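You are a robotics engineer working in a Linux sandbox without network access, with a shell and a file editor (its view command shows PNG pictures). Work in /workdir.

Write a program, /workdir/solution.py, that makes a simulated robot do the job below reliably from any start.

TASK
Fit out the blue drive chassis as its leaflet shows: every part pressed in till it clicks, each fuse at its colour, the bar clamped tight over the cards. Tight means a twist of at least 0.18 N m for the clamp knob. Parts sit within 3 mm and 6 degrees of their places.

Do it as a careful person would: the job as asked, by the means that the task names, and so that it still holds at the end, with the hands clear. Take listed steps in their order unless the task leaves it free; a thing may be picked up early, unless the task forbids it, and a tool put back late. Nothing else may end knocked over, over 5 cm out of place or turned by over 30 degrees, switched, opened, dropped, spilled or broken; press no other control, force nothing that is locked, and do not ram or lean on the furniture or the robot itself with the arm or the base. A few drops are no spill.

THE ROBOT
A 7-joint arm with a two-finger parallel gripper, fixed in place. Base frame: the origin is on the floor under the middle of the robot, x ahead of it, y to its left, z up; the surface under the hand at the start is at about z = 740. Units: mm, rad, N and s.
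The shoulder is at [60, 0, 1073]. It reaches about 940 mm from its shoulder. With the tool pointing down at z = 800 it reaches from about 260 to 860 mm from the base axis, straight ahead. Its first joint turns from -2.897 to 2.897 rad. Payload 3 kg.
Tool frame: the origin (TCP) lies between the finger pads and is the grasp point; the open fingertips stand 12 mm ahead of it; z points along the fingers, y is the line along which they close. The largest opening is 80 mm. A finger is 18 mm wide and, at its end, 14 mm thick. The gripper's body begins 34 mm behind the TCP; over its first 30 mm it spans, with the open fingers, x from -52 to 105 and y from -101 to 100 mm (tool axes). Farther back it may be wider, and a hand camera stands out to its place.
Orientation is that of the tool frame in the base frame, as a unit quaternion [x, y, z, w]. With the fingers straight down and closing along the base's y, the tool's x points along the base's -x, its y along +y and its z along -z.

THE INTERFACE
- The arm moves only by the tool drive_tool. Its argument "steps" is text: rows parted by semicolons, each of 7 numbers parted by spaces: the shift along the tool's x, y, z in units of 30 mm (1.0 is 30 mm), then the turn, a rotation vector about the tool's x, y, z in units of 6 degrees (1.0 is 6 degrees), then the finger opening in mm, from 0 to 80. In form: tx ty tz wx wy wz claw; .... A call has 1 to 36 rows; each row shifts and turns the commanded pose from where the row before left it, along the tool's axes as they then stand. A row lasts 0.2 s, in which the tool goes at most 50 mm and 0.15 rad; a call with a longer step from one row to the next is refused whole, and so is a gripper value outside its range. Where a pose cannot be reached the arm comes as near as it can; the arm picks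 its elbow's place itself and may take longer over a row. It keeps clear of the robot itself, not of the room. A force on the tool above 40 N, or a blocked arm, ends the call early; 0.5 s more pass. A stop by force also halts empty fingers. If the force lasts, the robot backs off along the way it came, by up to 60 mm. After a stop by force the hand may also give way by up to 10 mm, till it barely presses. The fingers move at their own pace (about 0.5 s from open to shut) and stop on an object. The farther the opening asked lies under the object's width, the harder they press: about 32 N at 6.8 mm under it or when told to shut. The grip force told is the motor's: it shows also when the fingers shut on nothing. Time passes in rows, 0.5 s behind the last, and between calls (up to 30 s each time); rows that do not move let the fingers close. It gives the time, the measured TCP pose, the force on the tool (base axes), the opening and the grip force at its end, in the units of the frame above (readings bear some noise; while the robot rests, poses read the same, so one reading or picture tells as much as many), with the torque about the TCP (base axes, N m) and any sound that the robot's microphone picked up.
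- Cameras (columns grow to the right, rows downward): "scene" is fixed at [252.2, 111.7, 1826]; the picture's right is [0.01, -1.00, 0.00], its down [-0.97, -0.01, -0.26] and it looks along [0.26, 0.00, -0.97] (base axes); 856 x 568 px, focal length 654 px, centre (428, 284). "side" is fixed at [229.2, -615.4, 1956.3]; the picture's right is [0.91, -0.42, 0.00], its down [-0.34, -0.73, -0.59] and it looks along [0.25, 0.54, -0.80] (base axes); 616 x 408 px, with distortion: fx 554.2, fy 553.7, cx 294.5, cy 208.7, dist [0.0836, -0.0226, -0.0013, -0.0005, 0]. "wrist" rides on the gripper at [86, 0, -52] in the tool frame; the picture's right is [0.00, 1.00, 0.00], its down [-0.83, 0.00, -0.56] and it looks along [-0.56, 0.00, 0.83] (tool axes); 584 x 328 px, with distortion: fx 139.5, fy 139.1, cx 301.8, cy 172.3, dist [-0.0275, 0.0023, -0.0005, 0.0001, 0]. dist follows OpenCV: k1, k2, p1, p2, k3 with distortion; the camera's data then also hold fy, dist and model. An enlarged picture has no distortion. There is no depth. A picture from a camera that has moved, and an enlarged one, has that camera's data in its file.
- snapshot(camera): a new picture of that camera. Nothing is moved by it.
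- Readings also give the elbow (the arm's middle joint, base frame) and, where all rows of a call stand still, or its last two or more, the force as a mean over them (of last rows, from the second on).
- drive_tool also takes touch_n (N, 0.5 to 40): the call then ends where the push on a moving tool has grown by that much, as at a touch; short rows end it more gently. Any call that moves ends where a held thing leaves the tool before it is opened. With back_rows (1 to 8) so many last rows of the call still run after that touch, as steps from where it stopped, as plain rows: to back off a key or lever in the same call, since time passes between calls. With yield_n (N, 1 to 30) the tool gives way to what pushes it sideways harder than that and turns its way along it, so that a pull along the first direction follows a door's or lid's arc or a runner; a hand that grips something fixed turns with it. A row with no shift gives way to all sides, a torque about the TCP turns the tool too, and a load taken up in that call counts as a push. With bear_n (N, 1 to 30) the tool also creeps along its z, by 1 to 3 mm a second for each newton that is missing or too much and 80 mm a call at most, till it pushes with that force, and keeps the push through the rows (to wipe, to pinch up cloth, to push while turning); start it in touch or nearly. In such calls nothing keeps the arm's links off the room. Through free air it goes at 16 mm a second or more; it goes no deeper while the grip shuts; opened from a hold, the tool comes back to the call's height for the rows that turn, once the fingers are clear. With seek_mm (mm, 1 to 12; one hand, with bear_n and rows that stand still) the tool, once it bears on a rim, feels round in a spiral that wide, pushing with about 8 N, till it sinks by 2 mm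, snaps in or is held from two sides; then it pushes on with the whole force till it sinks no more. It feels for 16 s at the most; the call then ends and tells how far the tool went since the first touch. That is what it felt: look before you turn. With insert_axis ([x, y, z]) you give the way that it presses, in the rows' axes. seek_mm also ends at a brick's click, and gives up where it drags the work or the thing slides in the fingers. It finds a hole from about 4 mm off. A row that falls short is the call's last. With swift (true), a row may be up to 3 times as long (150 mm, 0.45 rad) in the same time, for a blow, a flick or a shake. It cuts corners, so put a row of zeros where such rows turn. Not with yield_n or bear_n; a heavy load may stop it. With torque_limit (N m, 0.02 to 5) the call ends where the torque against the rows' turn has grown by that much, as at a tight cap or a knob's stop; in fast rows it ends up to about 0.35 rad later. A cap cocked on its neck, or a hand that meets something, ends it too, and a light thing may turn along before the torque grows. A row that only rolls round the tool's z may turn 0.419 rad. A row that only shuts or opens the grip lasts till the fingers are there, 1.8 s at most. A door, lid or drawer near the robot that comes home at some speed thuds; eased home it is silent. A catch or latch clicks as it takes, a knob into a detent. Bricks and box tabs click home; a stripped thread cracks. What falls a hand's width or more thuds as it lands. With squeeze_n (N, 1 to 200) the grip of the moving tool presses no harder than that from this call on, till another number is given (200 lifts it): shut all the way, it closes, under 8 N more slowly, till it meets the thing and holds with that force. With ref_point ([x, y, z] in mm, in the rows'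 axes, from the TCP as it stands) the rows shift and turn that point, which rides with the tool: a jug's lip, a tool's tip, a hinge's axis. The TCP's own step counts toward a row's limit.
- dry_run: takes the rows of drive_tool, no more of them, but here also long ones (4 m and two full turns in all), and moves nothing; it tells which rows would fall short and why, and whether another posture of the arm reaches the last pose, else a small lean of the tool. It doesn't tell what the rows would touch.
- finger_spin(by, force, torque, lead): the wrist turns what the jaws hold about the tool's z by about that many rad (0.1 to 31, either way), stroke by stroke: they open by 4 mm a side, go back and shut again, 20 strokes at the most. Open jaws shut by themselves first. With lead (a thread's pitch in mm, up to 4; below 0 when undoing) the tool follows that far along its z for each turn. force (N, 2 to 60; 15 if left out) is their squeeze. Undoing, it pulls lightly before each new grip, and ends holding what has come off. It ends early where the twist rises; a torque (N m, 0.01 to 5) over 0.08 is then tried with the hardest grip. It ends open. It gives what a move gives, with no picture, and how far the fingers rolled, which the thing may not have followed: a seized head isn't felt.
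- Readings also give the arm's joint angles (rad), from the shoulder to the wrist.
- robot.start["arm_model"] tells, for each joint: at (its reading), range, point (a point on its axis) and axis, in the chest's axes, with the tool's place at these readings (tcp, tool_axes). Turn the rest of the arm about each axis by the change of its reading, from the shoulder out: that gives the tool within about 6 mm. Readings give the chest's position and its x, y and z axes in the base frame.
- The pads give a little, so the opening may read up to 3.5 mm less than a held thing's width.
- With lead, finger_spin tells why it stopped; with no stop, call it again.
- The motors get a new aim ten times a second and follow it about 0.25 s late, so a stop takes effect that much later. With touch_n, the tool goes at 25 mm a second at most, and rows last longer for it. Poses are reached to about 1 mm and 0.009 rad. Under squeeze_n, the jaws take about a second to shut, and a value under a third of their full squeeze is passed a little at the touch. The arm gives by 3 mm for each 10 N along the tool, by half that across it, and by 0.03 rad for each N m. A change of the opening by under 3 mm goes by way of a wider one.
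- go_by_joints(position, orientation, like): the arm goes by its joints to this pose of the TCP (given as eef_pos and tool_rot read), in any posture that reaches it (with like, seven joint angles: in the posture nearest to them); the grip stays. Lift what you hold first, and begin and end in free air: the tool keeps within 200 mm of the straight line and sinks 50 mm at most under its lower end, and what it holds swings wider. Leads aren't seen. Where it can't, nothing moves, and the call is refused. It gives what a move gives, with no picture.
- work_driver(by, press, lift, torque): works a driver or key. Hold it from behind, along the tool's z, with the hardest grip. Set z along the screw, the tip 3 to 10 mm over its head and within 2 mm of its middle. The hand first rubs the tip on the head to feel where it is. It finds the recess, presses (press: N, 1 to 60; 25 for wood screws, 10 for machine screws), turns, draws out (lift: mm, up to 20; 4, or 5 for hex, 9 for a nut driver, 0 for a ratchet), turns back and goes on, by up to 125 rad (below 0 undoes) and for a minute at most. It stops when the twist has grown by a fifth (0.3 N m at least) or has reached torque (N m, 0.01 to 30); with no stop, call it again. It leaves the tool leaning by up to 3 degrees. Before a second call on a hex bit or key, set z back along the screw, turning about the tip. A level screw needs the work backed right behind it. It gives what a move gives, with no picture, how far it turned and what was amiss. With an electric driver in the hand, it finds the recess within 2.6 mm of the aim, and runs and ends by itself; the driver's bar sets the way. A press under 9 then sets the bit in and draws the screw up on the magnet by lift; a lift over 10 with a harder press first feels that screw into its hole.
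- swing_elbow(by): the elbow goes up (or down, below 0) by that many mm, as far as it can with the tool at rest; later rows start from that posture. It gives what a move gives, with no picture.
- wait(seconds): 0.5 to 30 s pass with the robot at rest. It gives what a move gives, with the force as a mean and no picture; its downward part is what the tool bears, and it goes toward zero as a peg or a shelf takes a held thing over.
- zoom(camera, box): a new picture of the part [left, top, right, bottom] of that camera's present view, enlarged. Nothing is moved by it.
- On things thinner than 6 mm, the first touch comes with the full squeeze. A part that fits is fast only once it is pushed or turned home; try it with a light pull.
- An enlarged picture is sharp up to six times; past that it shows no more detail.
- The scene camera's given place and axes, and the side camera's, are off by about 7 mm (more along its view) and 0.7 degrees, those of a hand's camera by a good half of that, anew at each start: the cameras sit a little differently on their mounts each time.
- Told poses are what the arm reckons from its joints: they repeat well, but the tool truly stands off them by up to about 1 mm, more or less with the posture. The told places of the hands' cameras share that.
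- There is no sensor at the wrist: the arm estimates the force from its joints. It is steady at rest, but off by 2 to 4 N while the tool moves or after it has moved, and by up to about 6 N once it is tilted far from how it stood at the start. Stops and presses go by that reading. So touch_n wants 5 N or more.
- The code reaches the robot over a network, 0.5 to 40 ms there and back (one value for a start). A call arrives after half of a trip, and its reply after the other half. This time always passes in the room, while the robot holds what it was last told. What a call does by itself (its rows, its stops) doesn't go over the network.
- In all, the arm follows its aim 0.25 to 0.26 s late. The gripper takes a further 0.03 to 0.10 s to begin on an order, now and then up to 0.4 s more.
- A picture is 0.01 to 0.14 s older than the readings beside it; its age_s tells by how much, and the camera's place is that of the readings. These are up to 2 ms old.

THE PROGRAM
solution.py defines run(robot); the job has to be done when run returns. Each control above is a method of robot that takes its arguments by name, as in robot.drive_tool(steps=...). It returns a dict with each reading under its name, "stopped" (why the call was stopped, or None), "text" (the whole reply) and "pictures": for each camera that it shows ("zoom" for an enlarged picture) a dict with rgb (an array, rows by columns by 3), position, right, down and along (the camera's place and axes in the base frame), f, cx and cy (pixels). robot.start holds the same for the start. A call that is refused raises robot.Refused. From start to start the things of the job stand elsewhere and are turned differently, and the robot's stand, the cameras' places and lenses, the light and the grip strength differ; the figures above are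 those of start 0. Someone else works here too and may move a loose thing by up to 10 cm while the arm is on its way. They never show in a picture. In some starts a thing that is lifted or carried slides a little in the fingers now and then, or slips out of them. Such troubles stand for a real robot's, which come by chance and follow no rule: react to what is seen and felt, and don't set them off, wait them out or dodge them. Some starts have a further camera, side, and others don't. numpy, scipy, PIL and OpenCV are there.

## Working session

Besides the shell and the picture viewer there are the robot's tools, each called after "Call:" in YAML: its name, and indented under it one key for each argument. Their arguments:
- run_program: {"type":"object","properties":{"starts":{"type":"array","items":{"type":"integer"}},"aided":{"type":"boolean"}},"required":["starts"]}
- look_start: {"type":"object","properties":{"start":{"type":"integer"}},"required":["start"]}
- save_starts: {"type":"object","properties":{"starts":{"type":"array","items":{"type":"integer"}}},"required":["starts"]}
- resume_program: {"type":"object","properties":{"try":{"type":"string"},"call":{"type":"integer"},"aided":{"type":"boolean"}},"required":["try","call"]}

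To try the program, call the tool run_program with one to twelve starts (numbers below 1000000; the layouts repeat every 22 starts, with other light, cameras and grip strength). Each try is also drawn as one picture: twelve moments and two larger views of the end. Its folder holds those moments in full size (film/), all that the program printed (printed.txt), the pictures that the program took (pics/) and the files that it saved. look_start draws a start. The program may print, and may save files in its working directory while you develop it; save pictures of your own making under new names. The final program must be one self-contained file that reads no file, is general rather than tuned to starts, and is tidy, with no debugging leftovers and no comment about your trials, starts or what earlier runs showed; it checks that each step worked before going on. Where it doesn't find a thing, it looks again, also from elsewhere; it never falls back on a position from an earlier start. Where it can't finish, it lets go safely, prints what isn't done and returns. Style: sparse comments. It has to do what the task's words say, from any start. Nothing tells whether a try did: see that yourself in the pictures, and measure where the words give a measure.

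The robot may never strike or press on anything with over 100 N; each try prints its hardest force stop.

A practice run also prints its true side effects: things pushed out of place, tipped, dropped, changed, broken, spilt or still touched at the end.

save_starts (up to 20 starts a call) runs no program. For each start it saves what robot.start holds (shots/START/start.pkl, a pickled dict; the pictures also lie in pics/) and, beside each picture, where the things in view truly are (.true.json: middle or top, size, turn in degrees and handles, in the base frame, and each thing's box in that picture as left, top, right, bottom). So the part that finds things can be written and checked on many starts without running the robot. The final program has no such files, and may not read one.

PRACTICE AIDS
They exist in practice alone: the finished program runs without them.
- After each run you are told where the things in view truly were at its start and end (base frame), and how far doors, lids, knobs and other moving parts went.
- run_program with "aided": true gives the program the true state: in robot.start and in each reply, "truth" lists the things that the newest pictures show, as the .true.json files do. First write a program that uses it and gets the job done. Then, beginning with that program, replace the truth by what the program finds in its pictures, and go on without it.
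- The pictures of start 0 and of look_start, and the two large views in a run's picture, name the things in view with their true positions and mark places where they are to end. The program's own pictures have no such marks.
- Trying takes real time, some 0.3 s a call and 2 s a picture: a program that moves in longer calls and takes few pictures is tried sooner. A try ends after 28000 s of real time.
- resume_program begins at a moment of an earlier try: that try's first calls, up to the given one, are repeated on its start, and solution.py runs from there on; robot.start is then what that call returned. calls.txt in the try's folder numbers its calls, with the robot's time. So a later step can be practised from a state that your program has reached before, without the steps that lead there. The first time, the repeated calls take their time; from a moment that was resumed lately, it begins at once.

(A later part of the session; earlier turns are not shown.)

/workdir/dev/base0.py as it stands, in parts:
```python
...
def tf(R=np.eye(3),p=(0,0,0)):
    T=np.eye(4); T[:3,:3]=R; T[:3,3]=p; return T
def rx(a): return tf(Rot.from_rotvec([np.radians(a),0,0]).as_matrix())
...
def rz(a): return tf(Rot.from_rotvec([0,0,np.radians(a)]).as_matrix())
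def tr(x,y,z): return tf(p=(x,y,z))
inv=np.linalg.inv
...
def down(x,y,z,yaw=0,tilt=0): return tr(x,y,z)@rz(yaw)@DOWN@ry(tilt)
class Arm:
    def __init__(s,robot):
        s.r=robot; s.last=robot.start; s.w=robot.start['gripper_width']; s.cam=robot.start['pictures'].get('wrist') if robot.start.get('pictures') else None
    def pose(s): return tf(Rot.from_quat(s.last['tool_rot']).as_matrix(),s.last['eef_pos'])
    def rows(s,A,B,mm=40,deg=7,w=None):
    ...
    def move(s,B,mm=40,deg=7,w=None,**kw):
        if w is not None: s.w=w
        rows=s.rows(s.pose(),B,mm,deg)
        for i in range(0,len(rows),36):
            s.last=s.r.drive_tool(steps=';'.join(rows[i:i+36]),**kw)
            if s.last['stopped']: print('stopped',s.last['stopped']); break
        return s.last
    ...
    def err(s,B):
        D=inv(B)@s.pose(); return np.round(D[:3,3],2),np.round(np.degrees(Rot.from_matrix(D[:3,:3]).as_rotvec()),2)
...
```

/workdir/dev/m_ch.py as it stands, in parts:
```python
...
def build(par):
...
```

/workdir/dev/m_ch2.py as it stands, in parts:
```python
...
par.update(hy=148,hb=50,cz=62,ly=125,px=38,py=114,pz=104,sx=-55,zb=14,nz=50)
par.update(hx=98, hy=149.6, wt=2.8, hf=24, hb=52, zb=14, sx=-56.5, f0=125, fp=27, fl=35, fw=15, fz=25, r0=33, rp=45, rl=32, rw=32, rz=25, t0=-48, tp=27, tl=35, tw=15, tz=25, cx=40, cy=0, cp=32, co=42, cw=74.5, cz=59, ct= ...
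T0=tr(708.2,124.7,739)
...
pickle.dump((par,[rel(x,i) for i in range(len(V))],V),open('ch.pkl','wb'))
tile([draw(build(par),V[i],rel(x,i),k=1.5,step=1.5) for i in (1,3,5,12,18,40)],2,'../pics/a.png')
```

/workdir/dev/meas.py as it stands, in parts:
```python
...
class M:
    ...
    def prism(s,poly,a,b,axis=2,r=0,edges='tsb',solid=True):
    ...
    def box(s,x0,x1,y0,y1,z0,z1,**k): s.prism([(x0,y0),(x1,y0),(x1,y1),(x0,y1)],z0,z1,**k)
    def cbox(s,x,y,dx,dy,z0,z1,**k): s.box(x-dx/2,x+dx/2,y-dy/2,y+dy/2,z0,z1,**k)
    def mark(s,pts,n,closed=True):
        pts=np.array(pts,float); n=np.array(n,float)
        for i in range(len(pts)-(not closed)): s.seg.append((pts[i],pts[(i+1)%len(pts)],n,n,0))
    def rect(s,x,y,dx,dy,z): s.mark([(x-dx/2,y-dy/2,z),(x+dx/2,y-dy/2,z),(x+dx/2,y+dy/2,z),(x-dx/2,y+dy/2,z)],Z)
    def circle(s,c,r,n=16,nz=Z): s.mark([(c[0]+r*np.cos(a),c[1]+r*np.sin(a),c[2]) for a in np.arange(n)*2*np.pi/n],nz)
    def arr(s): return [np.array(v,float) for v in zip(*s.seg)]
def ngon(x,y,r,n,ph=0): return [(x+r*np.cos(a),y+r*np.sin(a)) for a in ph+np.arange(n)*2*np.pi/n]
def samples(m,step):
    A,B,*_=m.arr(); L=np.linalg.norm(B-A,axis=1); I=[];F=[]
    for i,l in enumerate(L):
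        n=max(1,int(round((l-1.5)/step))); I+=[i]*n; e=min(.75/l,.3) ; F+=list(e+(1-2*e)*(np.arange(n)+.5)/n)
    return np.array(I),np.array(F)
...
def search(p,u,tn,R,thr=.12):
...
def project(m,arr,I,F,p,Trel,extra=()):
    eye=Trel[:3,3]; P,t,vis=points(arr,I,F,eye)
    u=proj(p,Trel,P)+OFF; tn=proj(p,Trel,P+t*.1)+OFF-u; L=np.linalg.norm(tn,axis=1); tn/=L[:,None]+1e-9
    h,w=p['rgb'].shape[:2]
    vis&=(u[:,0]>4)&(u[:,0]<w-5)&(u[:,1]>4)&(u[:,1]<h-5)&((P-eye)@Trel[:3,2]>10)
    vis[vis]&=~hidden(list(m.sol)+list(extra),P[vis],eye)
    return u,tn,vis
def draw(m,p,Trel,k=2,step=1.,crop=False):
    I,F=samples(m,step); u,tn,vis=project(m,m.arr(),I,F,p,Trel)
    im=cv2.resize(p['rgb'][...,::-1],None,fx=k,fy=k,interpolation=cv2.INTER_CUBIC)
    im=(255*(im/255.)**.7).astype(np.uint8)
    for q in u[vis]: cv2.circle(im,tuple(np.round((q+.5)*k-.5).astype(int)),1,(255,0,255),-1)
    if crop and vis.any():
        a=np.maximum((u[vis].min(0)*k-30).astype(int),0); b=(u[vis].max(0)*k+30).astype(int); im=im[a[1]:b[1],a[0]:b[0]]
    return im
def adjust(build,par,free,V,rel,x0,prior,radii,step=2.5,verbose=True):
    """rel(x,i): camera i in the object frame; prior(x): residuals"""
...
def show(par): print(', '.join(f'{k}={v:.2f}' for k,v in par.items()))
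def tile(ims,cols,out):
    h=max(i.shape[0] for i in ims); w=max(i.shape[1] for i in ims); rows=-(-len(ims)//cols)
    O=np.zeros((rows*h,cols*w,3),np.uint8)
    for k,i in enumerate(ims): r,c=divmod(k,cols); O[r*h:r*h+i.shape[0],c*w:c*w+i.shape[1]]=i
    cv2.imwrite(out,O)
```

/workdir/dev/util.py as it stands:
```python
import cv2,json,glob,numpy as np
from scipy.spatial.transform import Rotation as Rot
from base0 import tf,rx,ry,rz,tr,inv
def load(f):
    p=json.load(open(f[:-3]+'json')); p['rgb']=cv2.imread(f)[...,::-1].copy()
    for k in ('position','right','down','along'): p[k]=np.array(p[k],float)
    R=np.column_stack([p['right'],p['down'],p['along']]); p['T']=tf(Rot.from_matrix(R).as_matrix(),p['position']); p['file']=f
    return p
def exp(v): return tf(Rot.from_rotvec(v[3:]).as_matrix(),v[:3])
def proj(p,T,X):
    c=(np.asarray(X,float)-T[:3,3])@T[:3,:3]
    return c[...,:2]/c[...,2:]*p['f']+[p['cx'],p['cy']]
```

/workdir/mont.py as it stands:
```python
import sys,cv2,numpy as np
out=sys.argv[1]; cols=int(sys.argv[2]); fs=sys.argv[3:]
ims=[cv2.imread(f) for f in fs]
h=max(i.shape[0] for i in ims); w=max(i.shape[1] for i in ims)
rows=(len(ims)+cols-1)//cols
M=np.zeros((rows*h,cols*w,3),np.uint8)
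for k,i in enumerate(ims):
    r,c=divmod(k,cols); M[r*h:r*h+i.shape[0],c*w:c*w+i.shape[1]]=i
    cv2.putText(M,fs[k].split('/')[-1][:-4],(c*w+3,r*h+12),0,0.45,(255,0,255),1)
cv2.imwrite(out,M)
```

View /workdir/pics/a.png

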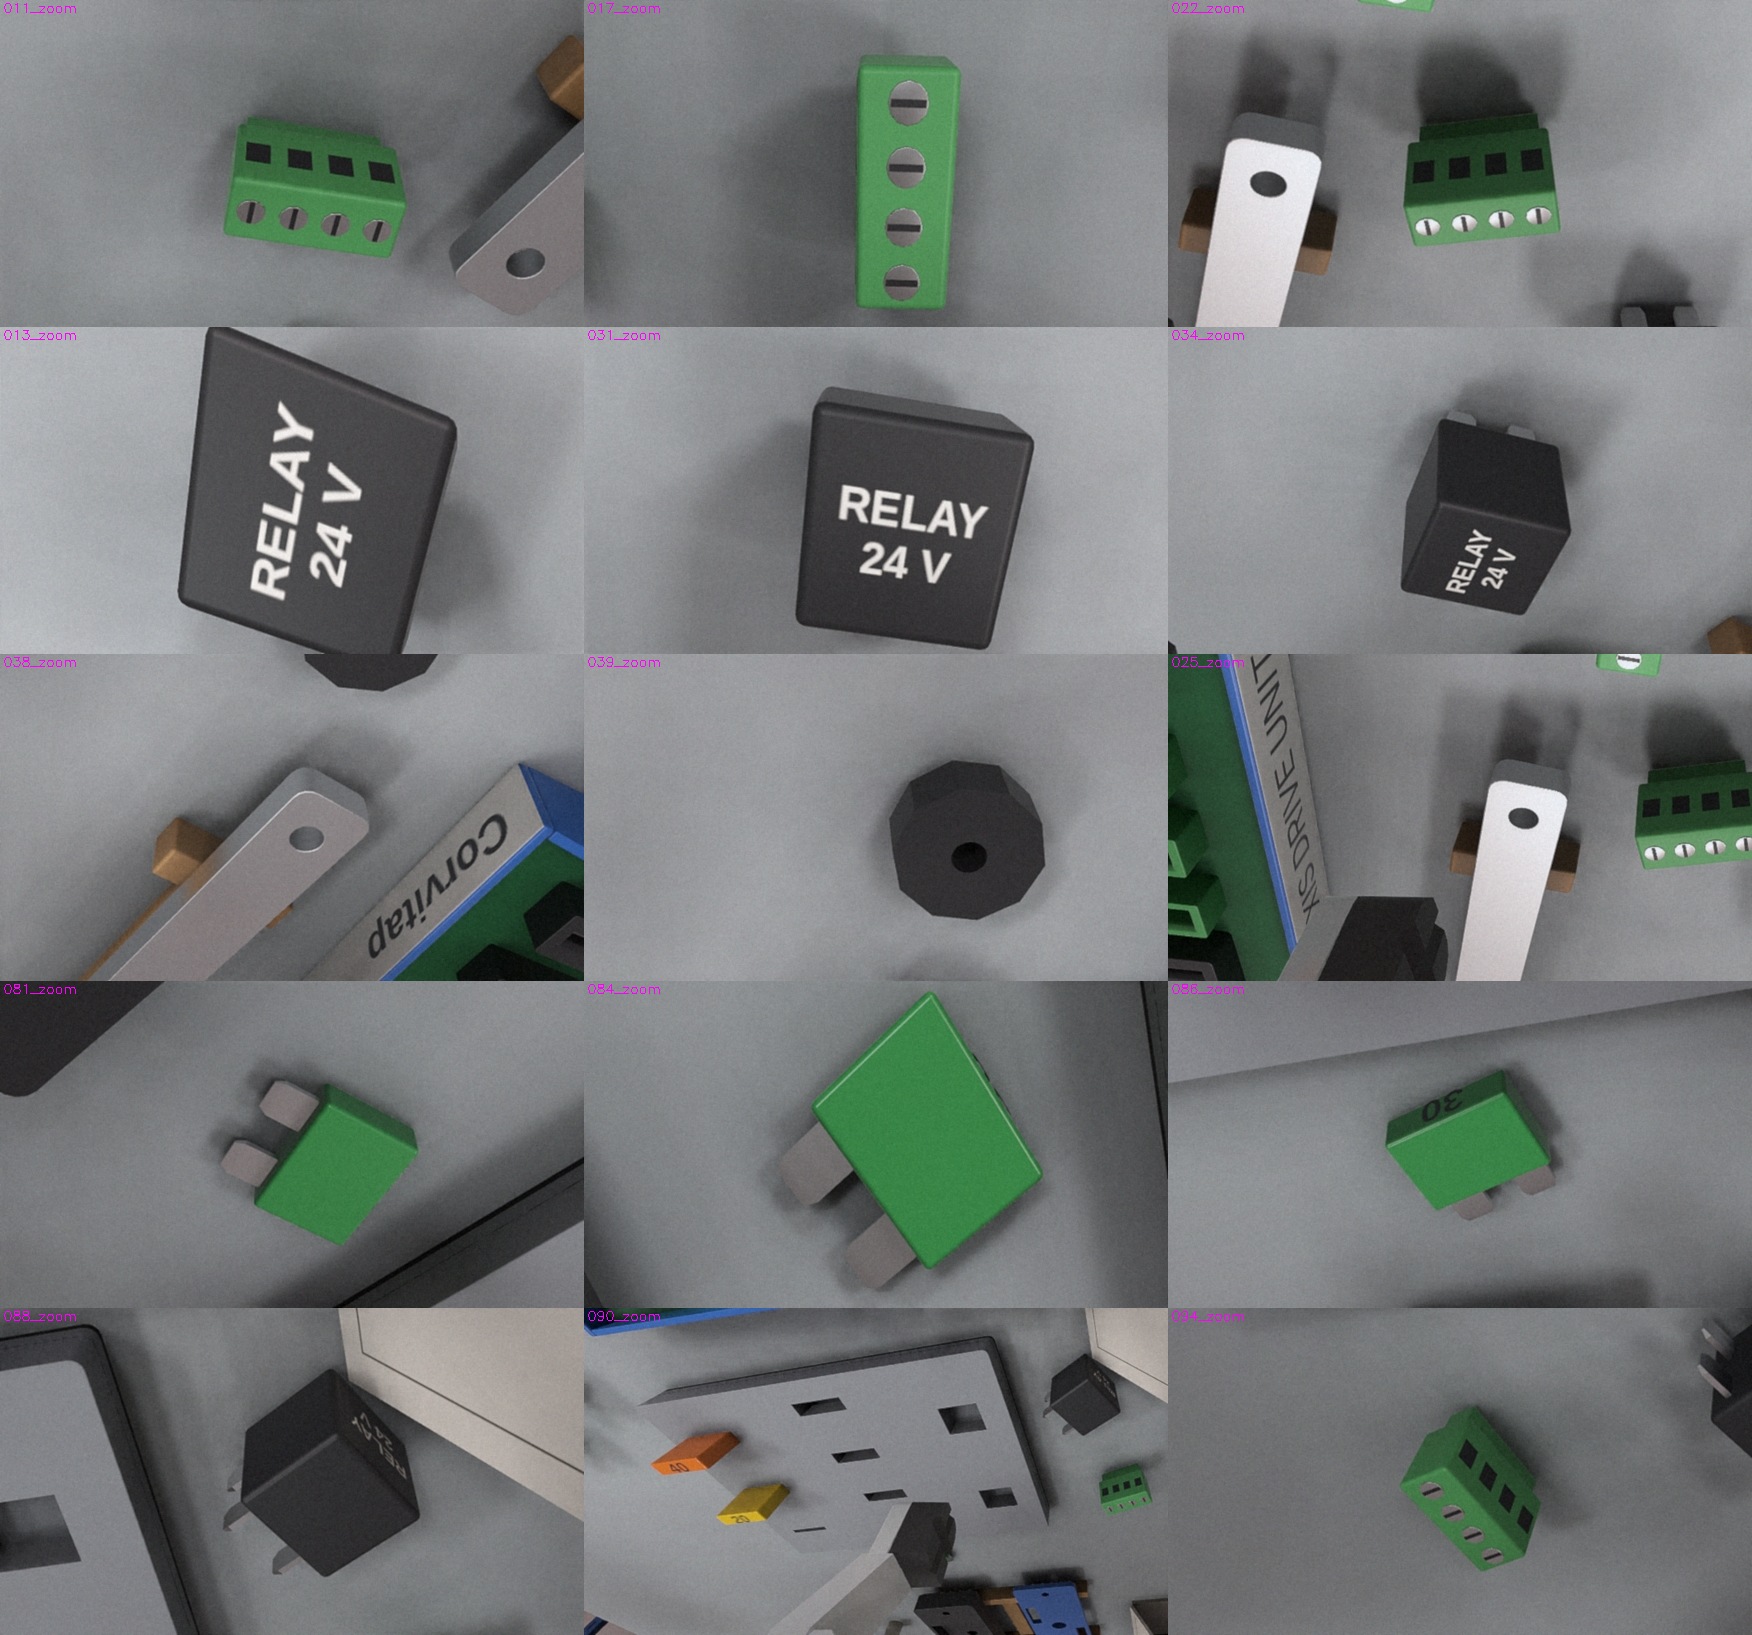

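View /workdir/pics/b.png

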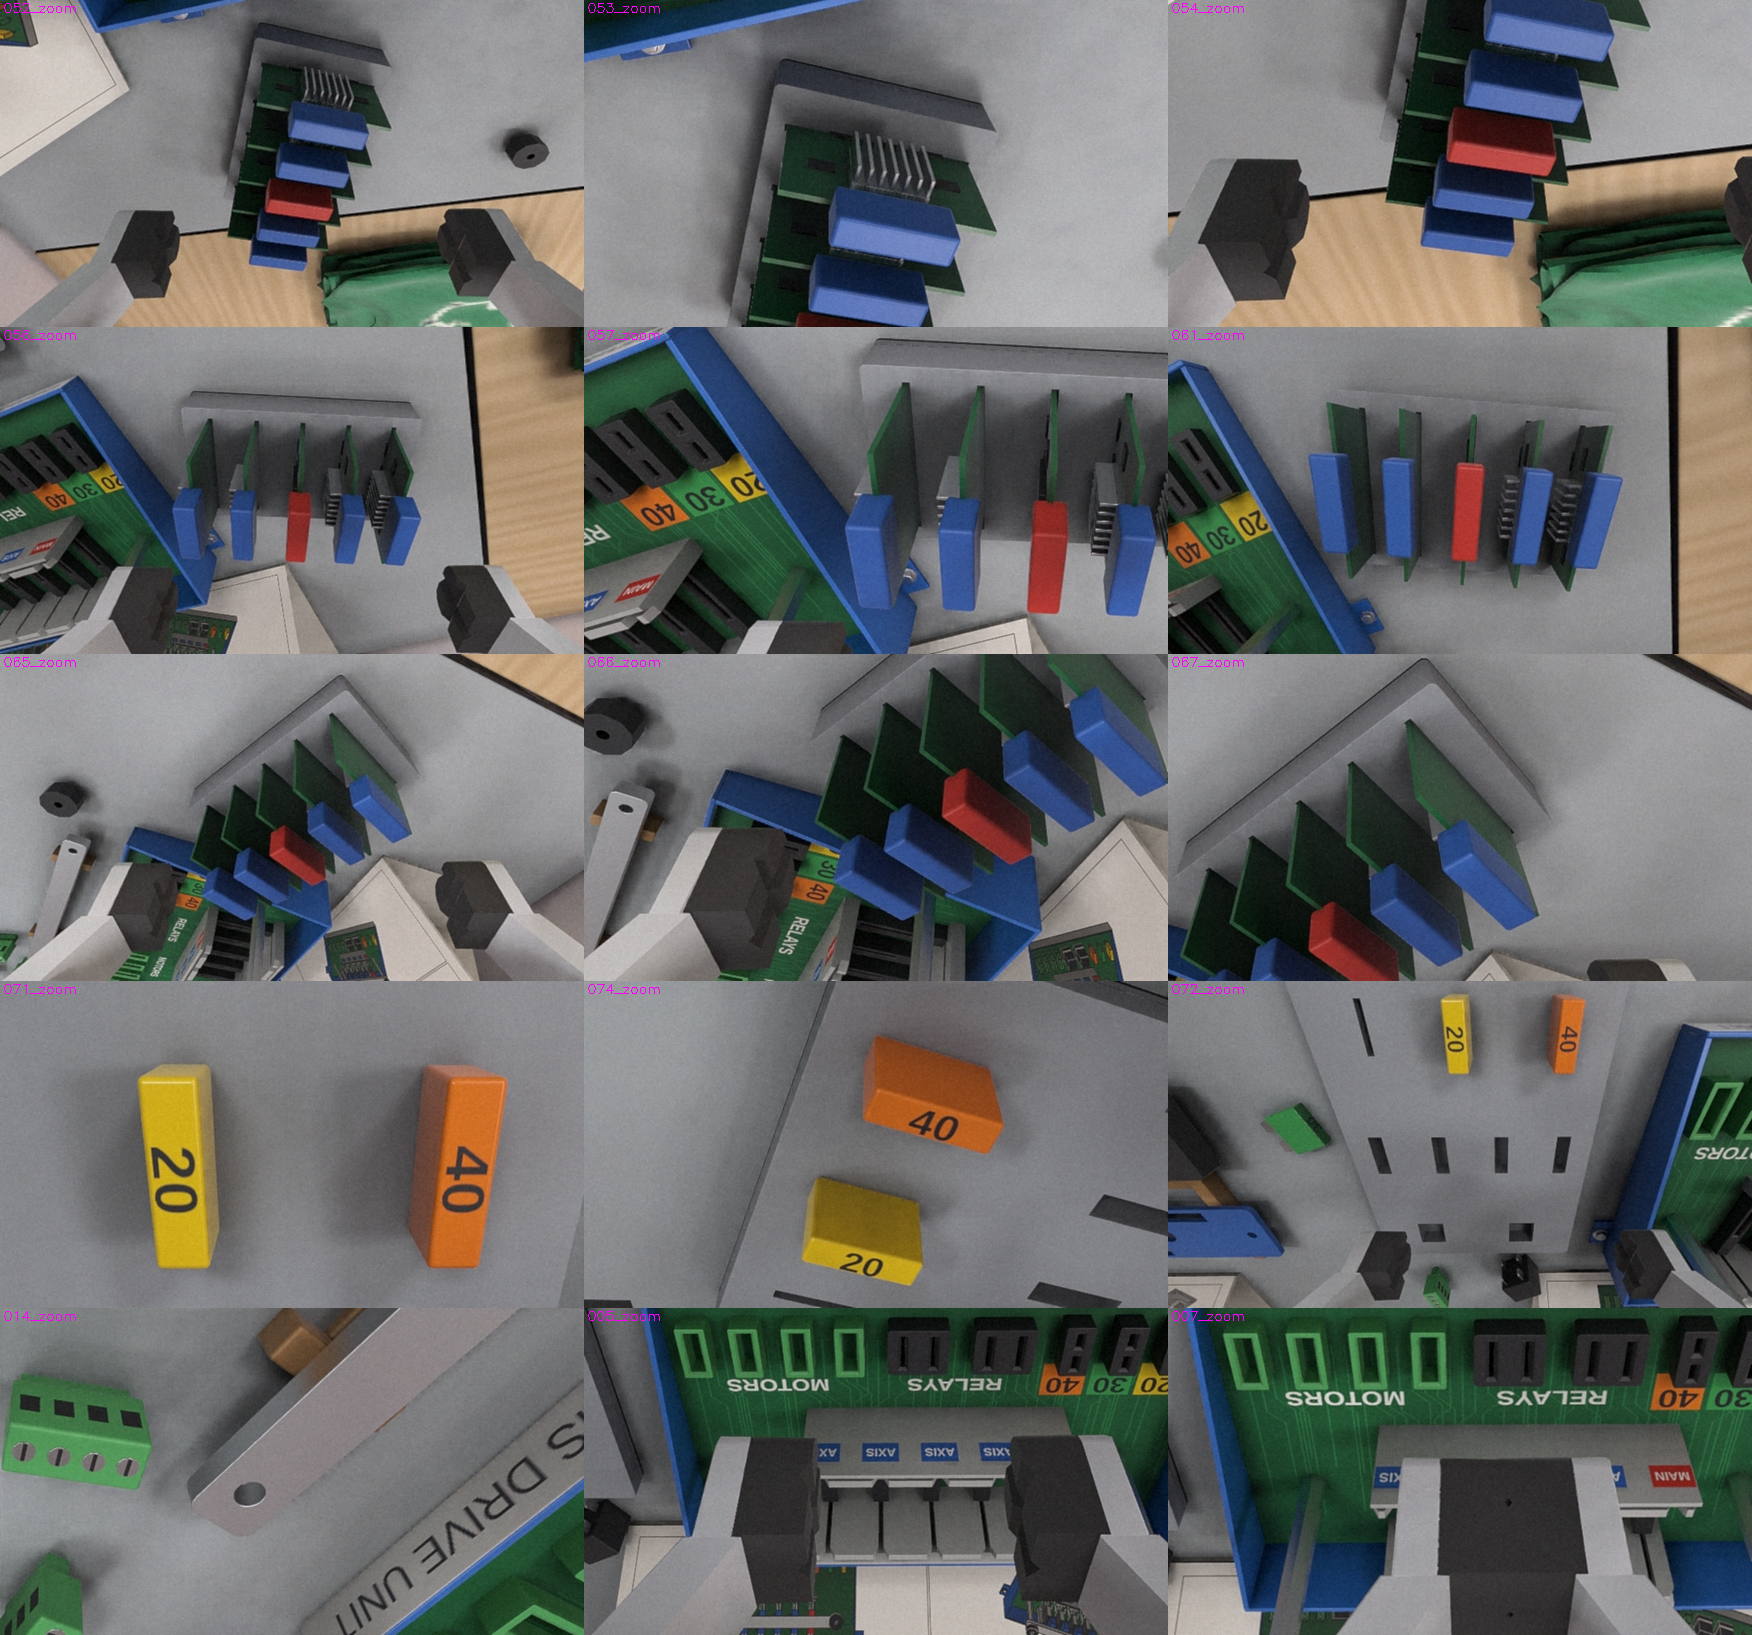

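```bash
cd /workdir/dev; cat > m_parts.py <<'EOF'
from meas import *
import sys,pickle
from types import SimpleNamespace as NS
np.set_printoptions(precision=2,suppress=True,linewidth=150)
S=np.array([1,1,1,.01,.01,.01])
ALL=[load(f) for f in sorted(glob.glob('../runs/006_start0/pics/*zoom.png'))]
HE=exp(np.array([-4.78,-1.29,-.33,.56,.26,.44])*S)
def blade(m,x,y,w,t,z0,z1,c):
    m.prism([(z0,x-w/2),(z0,x+w/2),(z1+c*1.5,x+w/2),(z1,x+w/2-c),(z1,x-w/2+c),(z1+c*1.5,x-w/2)],y-t/2,y+t/2,axis=1,edges='tb')
def fuse(par):
    p=NS(**par); m=M(); m.cbox(0,0,p.l,p.w,-p.h,0,r=.7)
    for s in (-1,1): blade(m,s*p.bx,0,p.bw,p.bt,-p.h,-p.H,1.5)
    return m
def relay(par):
    p=NS(**par); m=M(); m.cbox(0,0,p.l,p.w,-p.h,0,r=1.2)
    for s in (-1,1):
        for t in (-1,1): blade(m,s*p.bx,t*p.by,p.bw,p.bt,-p.h,-p.H,1.5)
    return m
def tb(par):
    p=NS(**par); m=M(); m.cbox(0,0,p.l,p.w,-p.h,0,r=.8); m.cbox(0,0,p.tl,p.tw,-p.H,-p.h,edges='sb')
    for i in range(4):
        x=(i-1.5)*p.p; m.circle((x,0,p.sz),p.sr,8)
        for s in (-1,1): m.mark([(x+a*p.hw/2,s*p.w/2,-p.hz+b*p.hh/2) for a,b in ((-1,-1),(1,-1),(1,1),(-1,1))],s*Y)
    return m
def knob(par):
    p=NS(**par); m=M(); m.prism(ngon(0,0,p.r,10),-p.h,0); m.circle((0,0,0),p.hr,12); return m
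def bar(par):
    p=NS(**par); m=M(); m.cbox(0,0,p.w,p.l,-p.h,0,edges='tb',r=.2)
    for s in (-1,1):
        m.circle((0,s*p.hy,0),p.hr,12); m.cbox(0,s*p.sy,p.sl,p.sw,-p.H,-p.h,edges='ts',r=.8)
    return m
def card(par):
    p=NS(**par); m=M(); m.cbox(0,0,p.l,p.w,-p.h,0,r=1.2); m.cbox(0,0,p.pl,p.pt,-62,-p.pz,edges='ts'); m.box(-p.sl/2,p.sl/2,-p.sy,-1,-p.s1,-p.s0,edges=''); return m
def tray(par):
    p=NS(**par); m=M(); m.cbox(0,0,p.l,p.w,-p.h,0,edges='tb',r=.5)
    for i in (-1,0,1): m.rect(p.fx,i*p.fp,p.fl,p.fw,0)
    for i in range(4): m.rect(p.tx,(i-1.5)*p.tp,p.tl,p.tw,0)
    for s in (-1,1): m.rect(p.rx,s*p.ry,p.rl,p.rw,0)
    return m
def rack(par):
    p=NS(**par); m=M(); m.cbox(0,0,p.l,p.w,-p.h,0,edges='tb',r=.5)
    for i in range(5): m.cbox(0,(i-2)*28.7,76,10,0,60,edges='')
    return m
def yaw(x,y,z,a): return tr(x,y,z)@rz(a+90)
J={
 'tb':(tb,dict(l=31,w=13,h=19,tl=27,tw=7,H=28,p=7,sz=.3,sr=2.4,hw=4,hh=5,hz=10),[(yaw(502,16,768,109),[4,8,12,7,15]),(yaw(527,-48,768,180),[5,9,13]),(yaw(845,-181,768,106),[53,56,59])],()),
 'relay':(relay,dict(l=28,w=28,h=26,bx=7,by=8,bw=6.3,bt=1.8,H=35.5),[(yaw(439,80,775.5,102),[6,10,14,16,18,20]),(None,[52,55,58])],()),
 'fuse':(fuse,dict(l=29,w=9,h=22,bx=8,bw=8,bt=1.8,H=32),[(None,[49,50,51]),(yaw(610,-140,779,-90),[43,45,47]),(yaw(610,-94,779,-90),[43,45,47])],()),
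 'knob':(knob,dict(r=14.5,h=12,hr=3),[(tr(546,292,757),[22,24,25,27,28,30])],()),
 'bar':(bar,dict(w=20,l=248,h=8,hy=115,hr=3.7,sy=81,sl=36,sw=11,H=20),[(tr(558,133,760)@rz(-6),[4,7,11,12,15,17,19,21,22,23,25,26,28,29])],()),
 'card':(card,dict(l=40,w=12,h=20,pl=76,pt=2.4,pz=12,sl=28,sy=11,s0=24,s1=50),[(yaw(*c,830,-114),list(range(31,43))) for c in ((719,392.5),(743,446.5),(694.5,336.5))],('sl','sy','s0','s1')),
 'tray':(tray,dict(l=200,w=150,h=17,fx=-70,fp=46,fl=27,fw=3,tx=0,tp=37,tl=29,tw=8,rx=70,ry=35,rl=22,rw=19),[(tr(680,-140,757),[43,44,45,46,47,48,54,57,60])],()),
 'rack':(rack,dict(l=96,w=160,h=24),[(yaw(718.5,390,764,-114),list(range(31,43)))],()),
}
def lying(c,zc,ends):
    return [tr(*c)@rz(a)@R@tr(0,0,zc) for a in ends for R in (rx(90),)]
name=sys.argv[1]; build,par,inst,fixed=J[name]
exec(sys.argv[2] if len(sys.argv)>2 else '')
def score(T,ids):
    m=build(par); I,F=samples(m,1.5); s=0
    for i in ids:
        p=ALL[i]; u,tn,vis=project(m,m.arr(),I,F,p,inv(T)@p['T']@HE)
        if vis.sum()<5: continue
        q,n,ok=search(p,u[vis],tn[vis],8,.25); s+=(ok*np.exp(-((q-u[vis])**2).sum(1)/30)).sum()
    return s
for k,(T,ids) in enumerate(inst):
    if T is None:
        c,zc=((674,-254,744.5),16) if name=='fuse' else ((826,-104,754),17.8)
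        cand=[tr(*c)@rz(a)@rx(90)@rz(b)@tr(0,0,zc) for a in range(0,360,3) for b in ((0,) if name=='fuse' else (0,90))]
        inst[k]=(max(cand,key=lambda T:score(T,ids)),ids)
    if name=='knob':
        inst[k]=(max([T@tr(a,b,0)@rz(c) for a in range(-12,13,2) for b in range(-12,13,2) for c in (0,12,24)],key=lambda T:score(T,ids[1::2])),ids)
V=[];K=[]
for k,(T,ids) in enumerate(inst):
    for i in ids: V.append(ALL[i]); K.append(k)
keys=sorted({tuple(p['position']) for p in V}); G=[keys.index(tuple(p['position'])) for p in V]; n=len(inst)
def rel(x,i): x=x.reshape(-1,6); return inv(inst[K[i]][0]@exp(x[K[i]]*S))@V[i]['T']@exp(x[n+G[i]]*S)@HE
def prior(x): x=x.reshape(-1,6); return np.r_[(x[:n]/[3,3,3,3,3,9]).ravel(),(x[n:]/[.25,.25,.25,.06,.06,.06]).ravel()]
x=np.zeros(6*(n+len(keys)))
par,x=adjust(build,par,[],V,rel,x,prior,[3,2,2],step=1.5,verbose=False)
par,x=adjust(build,par,[k for k in par if k not in fixed],V,rel,x,prior,([6,5,4] if name in('tray','rack') else [])+[3,3,2,2,1.5,1.5,1,1,.7],step=1.5,verbose=False)
print(name); show(par)
for k in range(n):
    T=inst[k][0]@exp(x[6*k:6*k+6]*S); print(T[:3,3],Rot.from_matrix(T[:3,:3]).as_euler('ZYX',degrees=True))
sel=np.linspace(0,len(V)-1,4).round().astype(int)
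ims=[draw(build(par),V[i],rel(x,i),k=1.5,step=1 if name not in('tray','rack','bar') else 3,crop=True) for i in sel]
ims=[cv2.resize(i,None,fx=min(420/i.shape[1],300/i.shape[0]),fy=min(420/i.shape[1],300/i.shape[0]),interpolation=cv2.INTER_AREA) for i in ims]
tile(ims,4,f'../pics/f_{name}.png')
EOF
for n in tb relay fuse knob bar card tray rack; do python3 m_parts.py $n; done; cd ..; python3 mont.py pics/a.png 1 pics/f_{tb,relay,fuse,knob,bar,card,tray,rack}.png
```

```text
tb
l=30.89, w=13.07, h=18.77, tl=26.99, tw=7.16, H=26.64, p=7.61, sz=0.33, sr=2.70, hw=4.46, hh=6.20, hz=8.88
[500.8   15.29 768.48] [-161.11   -0.07    0.85]
[525.6  -48.75 768.5 ] [-90.08  -0.23   0.5 ]
[ 844.53 -181.68  768.4 ] [-164.54    0.09    0.49]
relay
l=27.75, w=27.80, h=25.92, bx=7.18, by=7.98, bw=6.75, bt=1.49, H=35.19
[438.38  79.7  776.13] [-168.2    -0.04   -0.21]
[840.45 -95.46 754.91] [156.45 -89.81  53.89]
fuse
l=28.77, w=8.90, h=21.51, bx=8.05, bw=8.29, bt=0.21, H=31.24
[ 667.78 -239.68  744.98] [-161.23    0.32   91.01]
[ 609.12 -140.12  779.24] [-0.23 -0.06 -0.1 ]
[609.21 -94.07 779.26] [ 0.06  0.31 -0.34]
knob
r=14.50, h=12.04, hr=3.31
[551.54 294.3  757.62] [23.2  -0.01  0.11]
bar
w=19.88, l=247.78, h=7.86, hy=111.94, hr=3.82, sy=79.94, sl=35.92, sw=9.96, H=20.00
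[556.8  132.76 760.41] [-5.75 -0.6   0.01]
card
l=39.93, w=11.74, h=18.28, pl=75.77, pt=2.09, pz=16.02, sl=28.00, sy=11.00, s0=24.00, s1=50.00
[718.22 389.15 830.53] [-23.79   0.05   1.81]
[742.23 443.46 830.36] [-23.77   0.04   2.25]
[693.63 333.75 830.64] [-23.81  -0.07   2.13]
tray
l=198.14, w=150.12, h=17.45, fx=-71.14, fp=46.00, fl=27.10, fw=3.15, tx=2.93, tp=38.02, tl=28.39, tw=8.25, rx=70.50, ry=34.96, rl=22.15, rw=19.02
[ 681.09 -140.14  757.58] [-0.04 -0.06  0.03]
rack
l=92.11, w=156.44, h=26.23
[719.05 391.25 766.35] [-23.88  -0.34   0.  ]
```

View /workdir/pics/a.png

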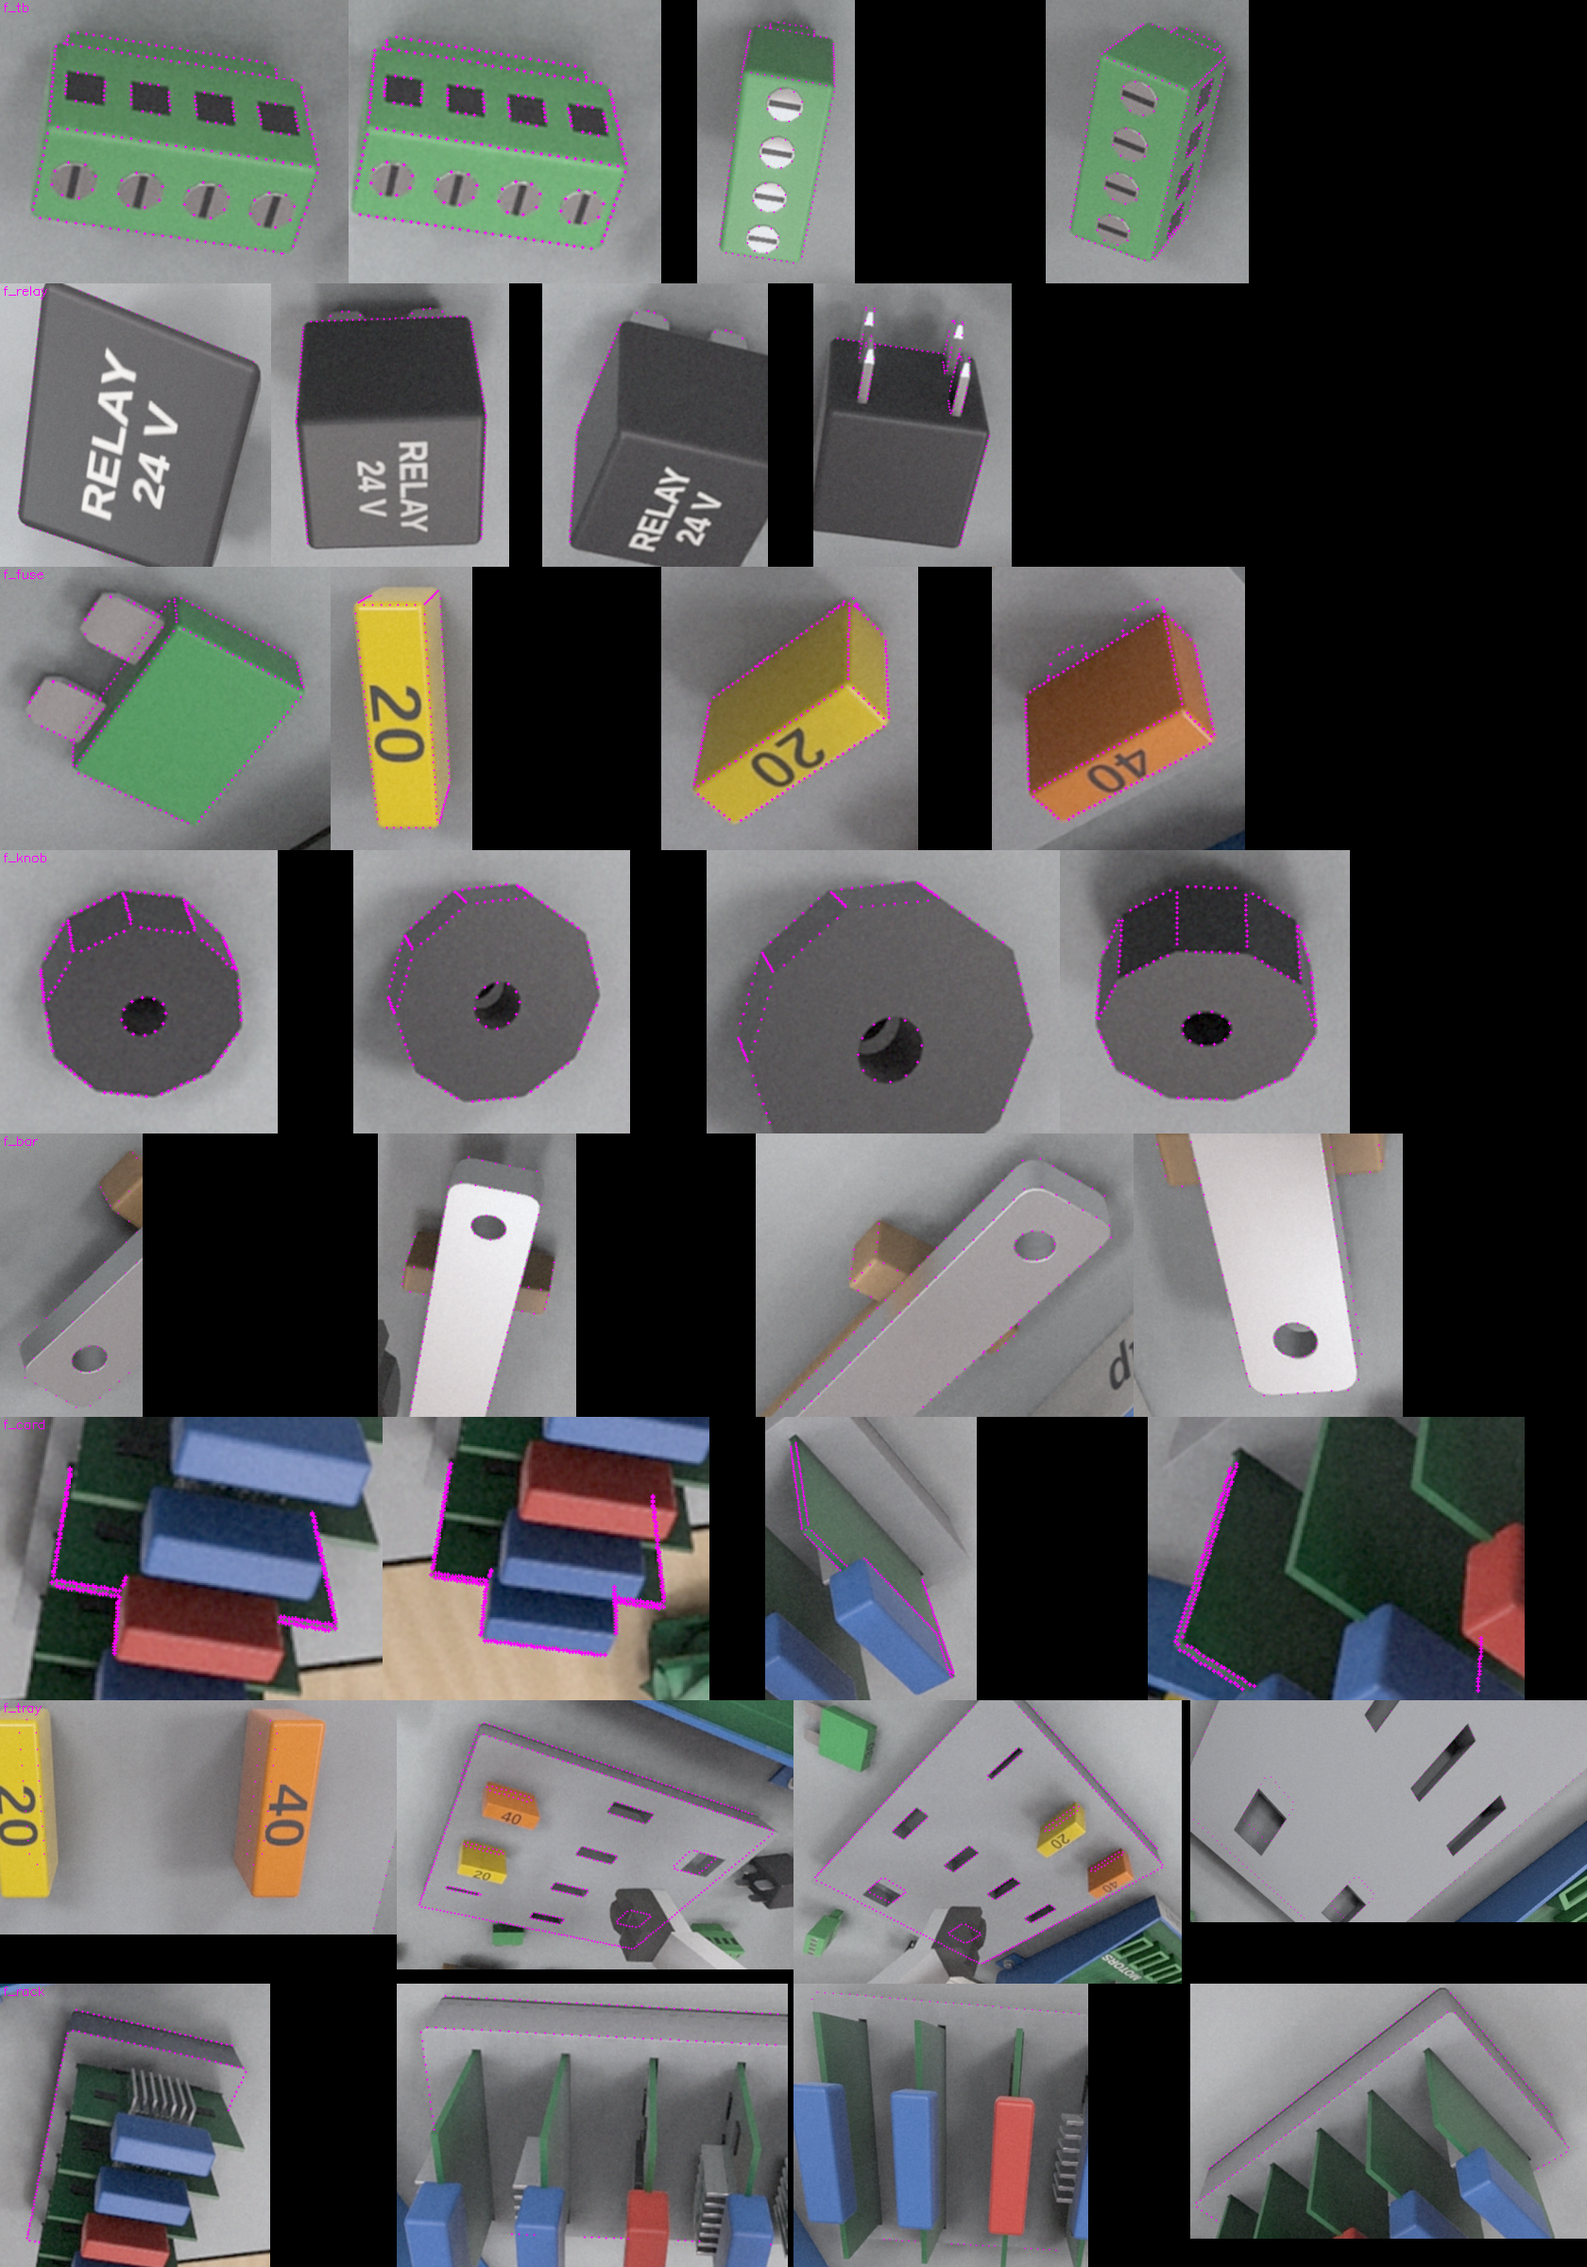

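```bash
cd /workdir/dev; sed -i 's/py=115, pz=102, pr=6.3/py=112, pz=104, pr=6.3/; s/sz=118/sz=122/; s/gx=32.9/gx=34/' m_ch2.py; sed -i 's/(1,3,5,12,18,40)/(4,6,18,27)/; s/k=1.5,step=1.5/k=1.2,step=1./' m_ch2.py; python3 m_ch2.py | grep hx; python3 m_parts.py tray "par.update(rx=78,ry=36,tx=3,tp=38,fx=-71,l=198)"
cat > m_pad.py <<'EOF'
from meas import *
from types import SimpleNamespace as NS
S=np.array([1,1,1,.01,.01,.01])
ALL=[load(f) for f in sorted(glob.glob('../runs/006_start0/pics/*zoom.png'))]
HE=exp(np.array([-4.78,-1.29,-.33,.56,.26,.44])*S)
# nominal mount from the start readings
import pickle
Ms=[]
for s in range(40):
    d=pickle.load(open(f'../shots/{s}/start.pkl','rb')); p=d['pictures']['wrist']
    T=inv(tf(Rot.from_quat(d['tool_rot']).as_matrix(),d['eef_pos']))@tf(np.column_stack([p['right'],p['down'],p['along']]),p['position'])
    Ms.append(T)
Ms=np.array(Ms); np.set_printoptions(precision=4,suppress=True); print(Ms.mean(0),Ms.std(0)); print(Ms[0])
MT=Ms[0]; MT[:3,:3]=Rot.from_matrix(MT[:3,:3]).as_matrix()
def build(par):
    p=NS(**par); m=M()
    for s in (-1,1):
        y=s*p.g/2
        m.mark([(p.hx,y+s*.8,p.z0),(p.hx,y+s*p.t,p.z0),(p.hx,y+s*p.t,p.z1),(p.hx,y+s*.8,p.z1)],X,False)
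        m.mark([(p.hx,y+s*p.t,p.z1),(p.hx,y+s*p.T,p.z1),(p.hx,y+s*p.T,p.z0)],X,False)
        m.mark([(-p.hx2,y+s*1,p.z0),(-p.hx2,y+s*p.t,p.z0),(p.hx,y+s*p.t,p.z0)],-Z,False)
    return m
ims=[]
for ids,g in (([0,1],80),([2],30),([3],0)):
    par=dict(g=g,hx=8.8,hx2=8.8,z0=-6,z1=11,t=9,T=14)
    V=[ALL[i] for i in ids]
    rel=lambda x,i: MT@HE@exp(x*S)
    par,x=adjust(build,par,[k for k in par if k not in('g','hx')],V,rel,np.zeros(6),lambda x:x/.01,[2,2,1.5,1,.5,.5],step=1,verbose=False)
    show(par); ims.append(draw(build(par),V[0],rel(x,0),k=1,step=.5))
tile(ims,3,'../pics/b.png')
EOF
python3 m_pad.py
```

```text
hx=98.31, hy=149.59, wt=2.75, hf=23.65, hb=51.69, zb=14.00, sx=-56.49, f0=125.17, fp=27.03, fl=34.78, fw=15.03, fz=24.52, r0=33.11, rp=45.05, rl=31.77, rw=31.92, rz=24.47, t0=-47.93, tp=27.01, tl=35.09, tw=15.18, tz=24.77, cx=40.15, cy=0.06, cp=32.00, co=42.30, cw=74.61, cz=58.90, ct=2.81, lx=-22.00, ly=125.10, lw=24.32, lx1=-12.36, px=40.65, py=112.42, pz=102.79, pr=6.39, pcy=0.15, kw=9.88, kz=24.66, rsl=24.86, rsw=2.64, rsp=16.00, fsl=8.99, fsw=2.62, fsp=16.03, til=27.73, tiw=7.80, nz=46.08, nh=8.52, nw=19.81, ch=0.98, tch=1.01, kx=29.86, kl=40.87, ks=3.03, gx=34.00, gw=3.00, sz=122.70
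tray
l=198.01, w=150.16, h=17.45, fx=-71.42, fp=46.00, fl=26.35, fw=3.15, tx=3.04, tp=38.04, tl=28.38, tw=8.25, rx=77.97, ry=34.98, rl=22.28, rw=19.05
[ 681.01 -140.15  757.53] [-0.05 -0.02  0.04]
[[ -0.      -0.827   -0.5622  86.4402]
 [  1.      -0.0001   0.0001  -0.0881]
 [ -0.0001  -0.5622   0.827  -53.0071]
 [  0.       0.       0.       1.    ]] [[0.0011 0.0006 0.0009 0.8088]
 [0.     0.001  0.0012 0.8654]
 [0.0011 0.0009 0.0007 0.2083]
 [0.     0.     0.     0.    ]]
[[  0.0007  -0.8269  -0.5623  87.4   ]
 [  1.       0.0006   0.0002  -0.5   ]
 [  0.0001  -0.5623   0.8269 -52.7   ]
 [  0.       0.       0.       1.    ]]
g=80.00, hx=8.80, hx2=8.80, z0=-5.34, z1=10.01, t=9.70, T=14.68
g=30.00, hx=8.80, hx2=9.13, z0=-5.53, z1=9.85, t=9.00, T=14.39
g=0.00, hx=8.80, hx2=8.80, z0=-5.51, z1=9.85, t=8.03, T=13.92
```

```bash
cd /workdir; python3 - <<'EOF'
s=open('dev/base0.py').read()
s=s.replace("s.r=robot;","s.r=robot; s.cmd=tf(Rot.from_quat(robot.start['tool_rot']).as_matrix(),robot.start['eef_pos']);")
s=s.replace("rows=s.rows(s.pose(),B,mm,deg)","rows=s.rows(s.cmd,B,mm,deg); s.cmd=B.copy()")
s=s.replace("print('stopped',s.last['stopped']); break","print('stopped',s.last['stopped']); s.cmd=s.pose(); break")
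s+='''
    def say(s,tag,B=None):
        r=s.last; extra=[l for l in r['text'].split('\\n') if not l.startswith(('time_s','eef_pos','tool_rot','ft_','mean force','gripper_','joint','elbow','chest'))]
        print(tag,r['time_s'],r['eef_pos'],'F',r.get('mean force',r['ft_force']),'w',r['gripper_width'],r['gripper_force'],*(s.err(B) if B is not None else ()),*extra)
'''
open('dev/base0.py','w').write(s)
EOF
cat dev/base0.py > solution.py; cat >> solution.py <<'EOF'
def run(robot):
    a=Arm(robot); rng=np.random.default_rng(0)
    np.set_printoptions(precision=2,suppress=True)
    for k in range(4):
        B=down(650+rng.normal()*30,130+rng.normal()*100,930,rng.normal()*20)
        a.move(B); print('far',*a.err(B))
        p=robot.zoom(camera='wrist',box=[200,175,300,250])['pictures']['zoom']
        print('mount',(inv(a.pose())@np.r_[p['position'],1])[:3])
        for j in range(3):
            B=tr(0,0,-8)@B; a.move(B); print(' dn',*a.err(B))
        off=np.eye(4)
        for j in range(4):
            off=B@inv(a.pose())@off if 0 else tr(*((B[:3,3]-a.pose()[:3,3])*[1,1,0]))@off
            B=tr(0,0,-4)@B; a.move(off@B); print(' dn+corr',*a.err(B))
        for j in range(3):
            off=tr(*((B[:3,3]-a.pose()[:3,3])*[1,1,0]))@off
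            a.move(off@B); print(' corr',*a.err(B))
        a.last=robot.wait(seconds=3); print(' wait',*a.err(B))
EOF
```

```text
(no output)
```

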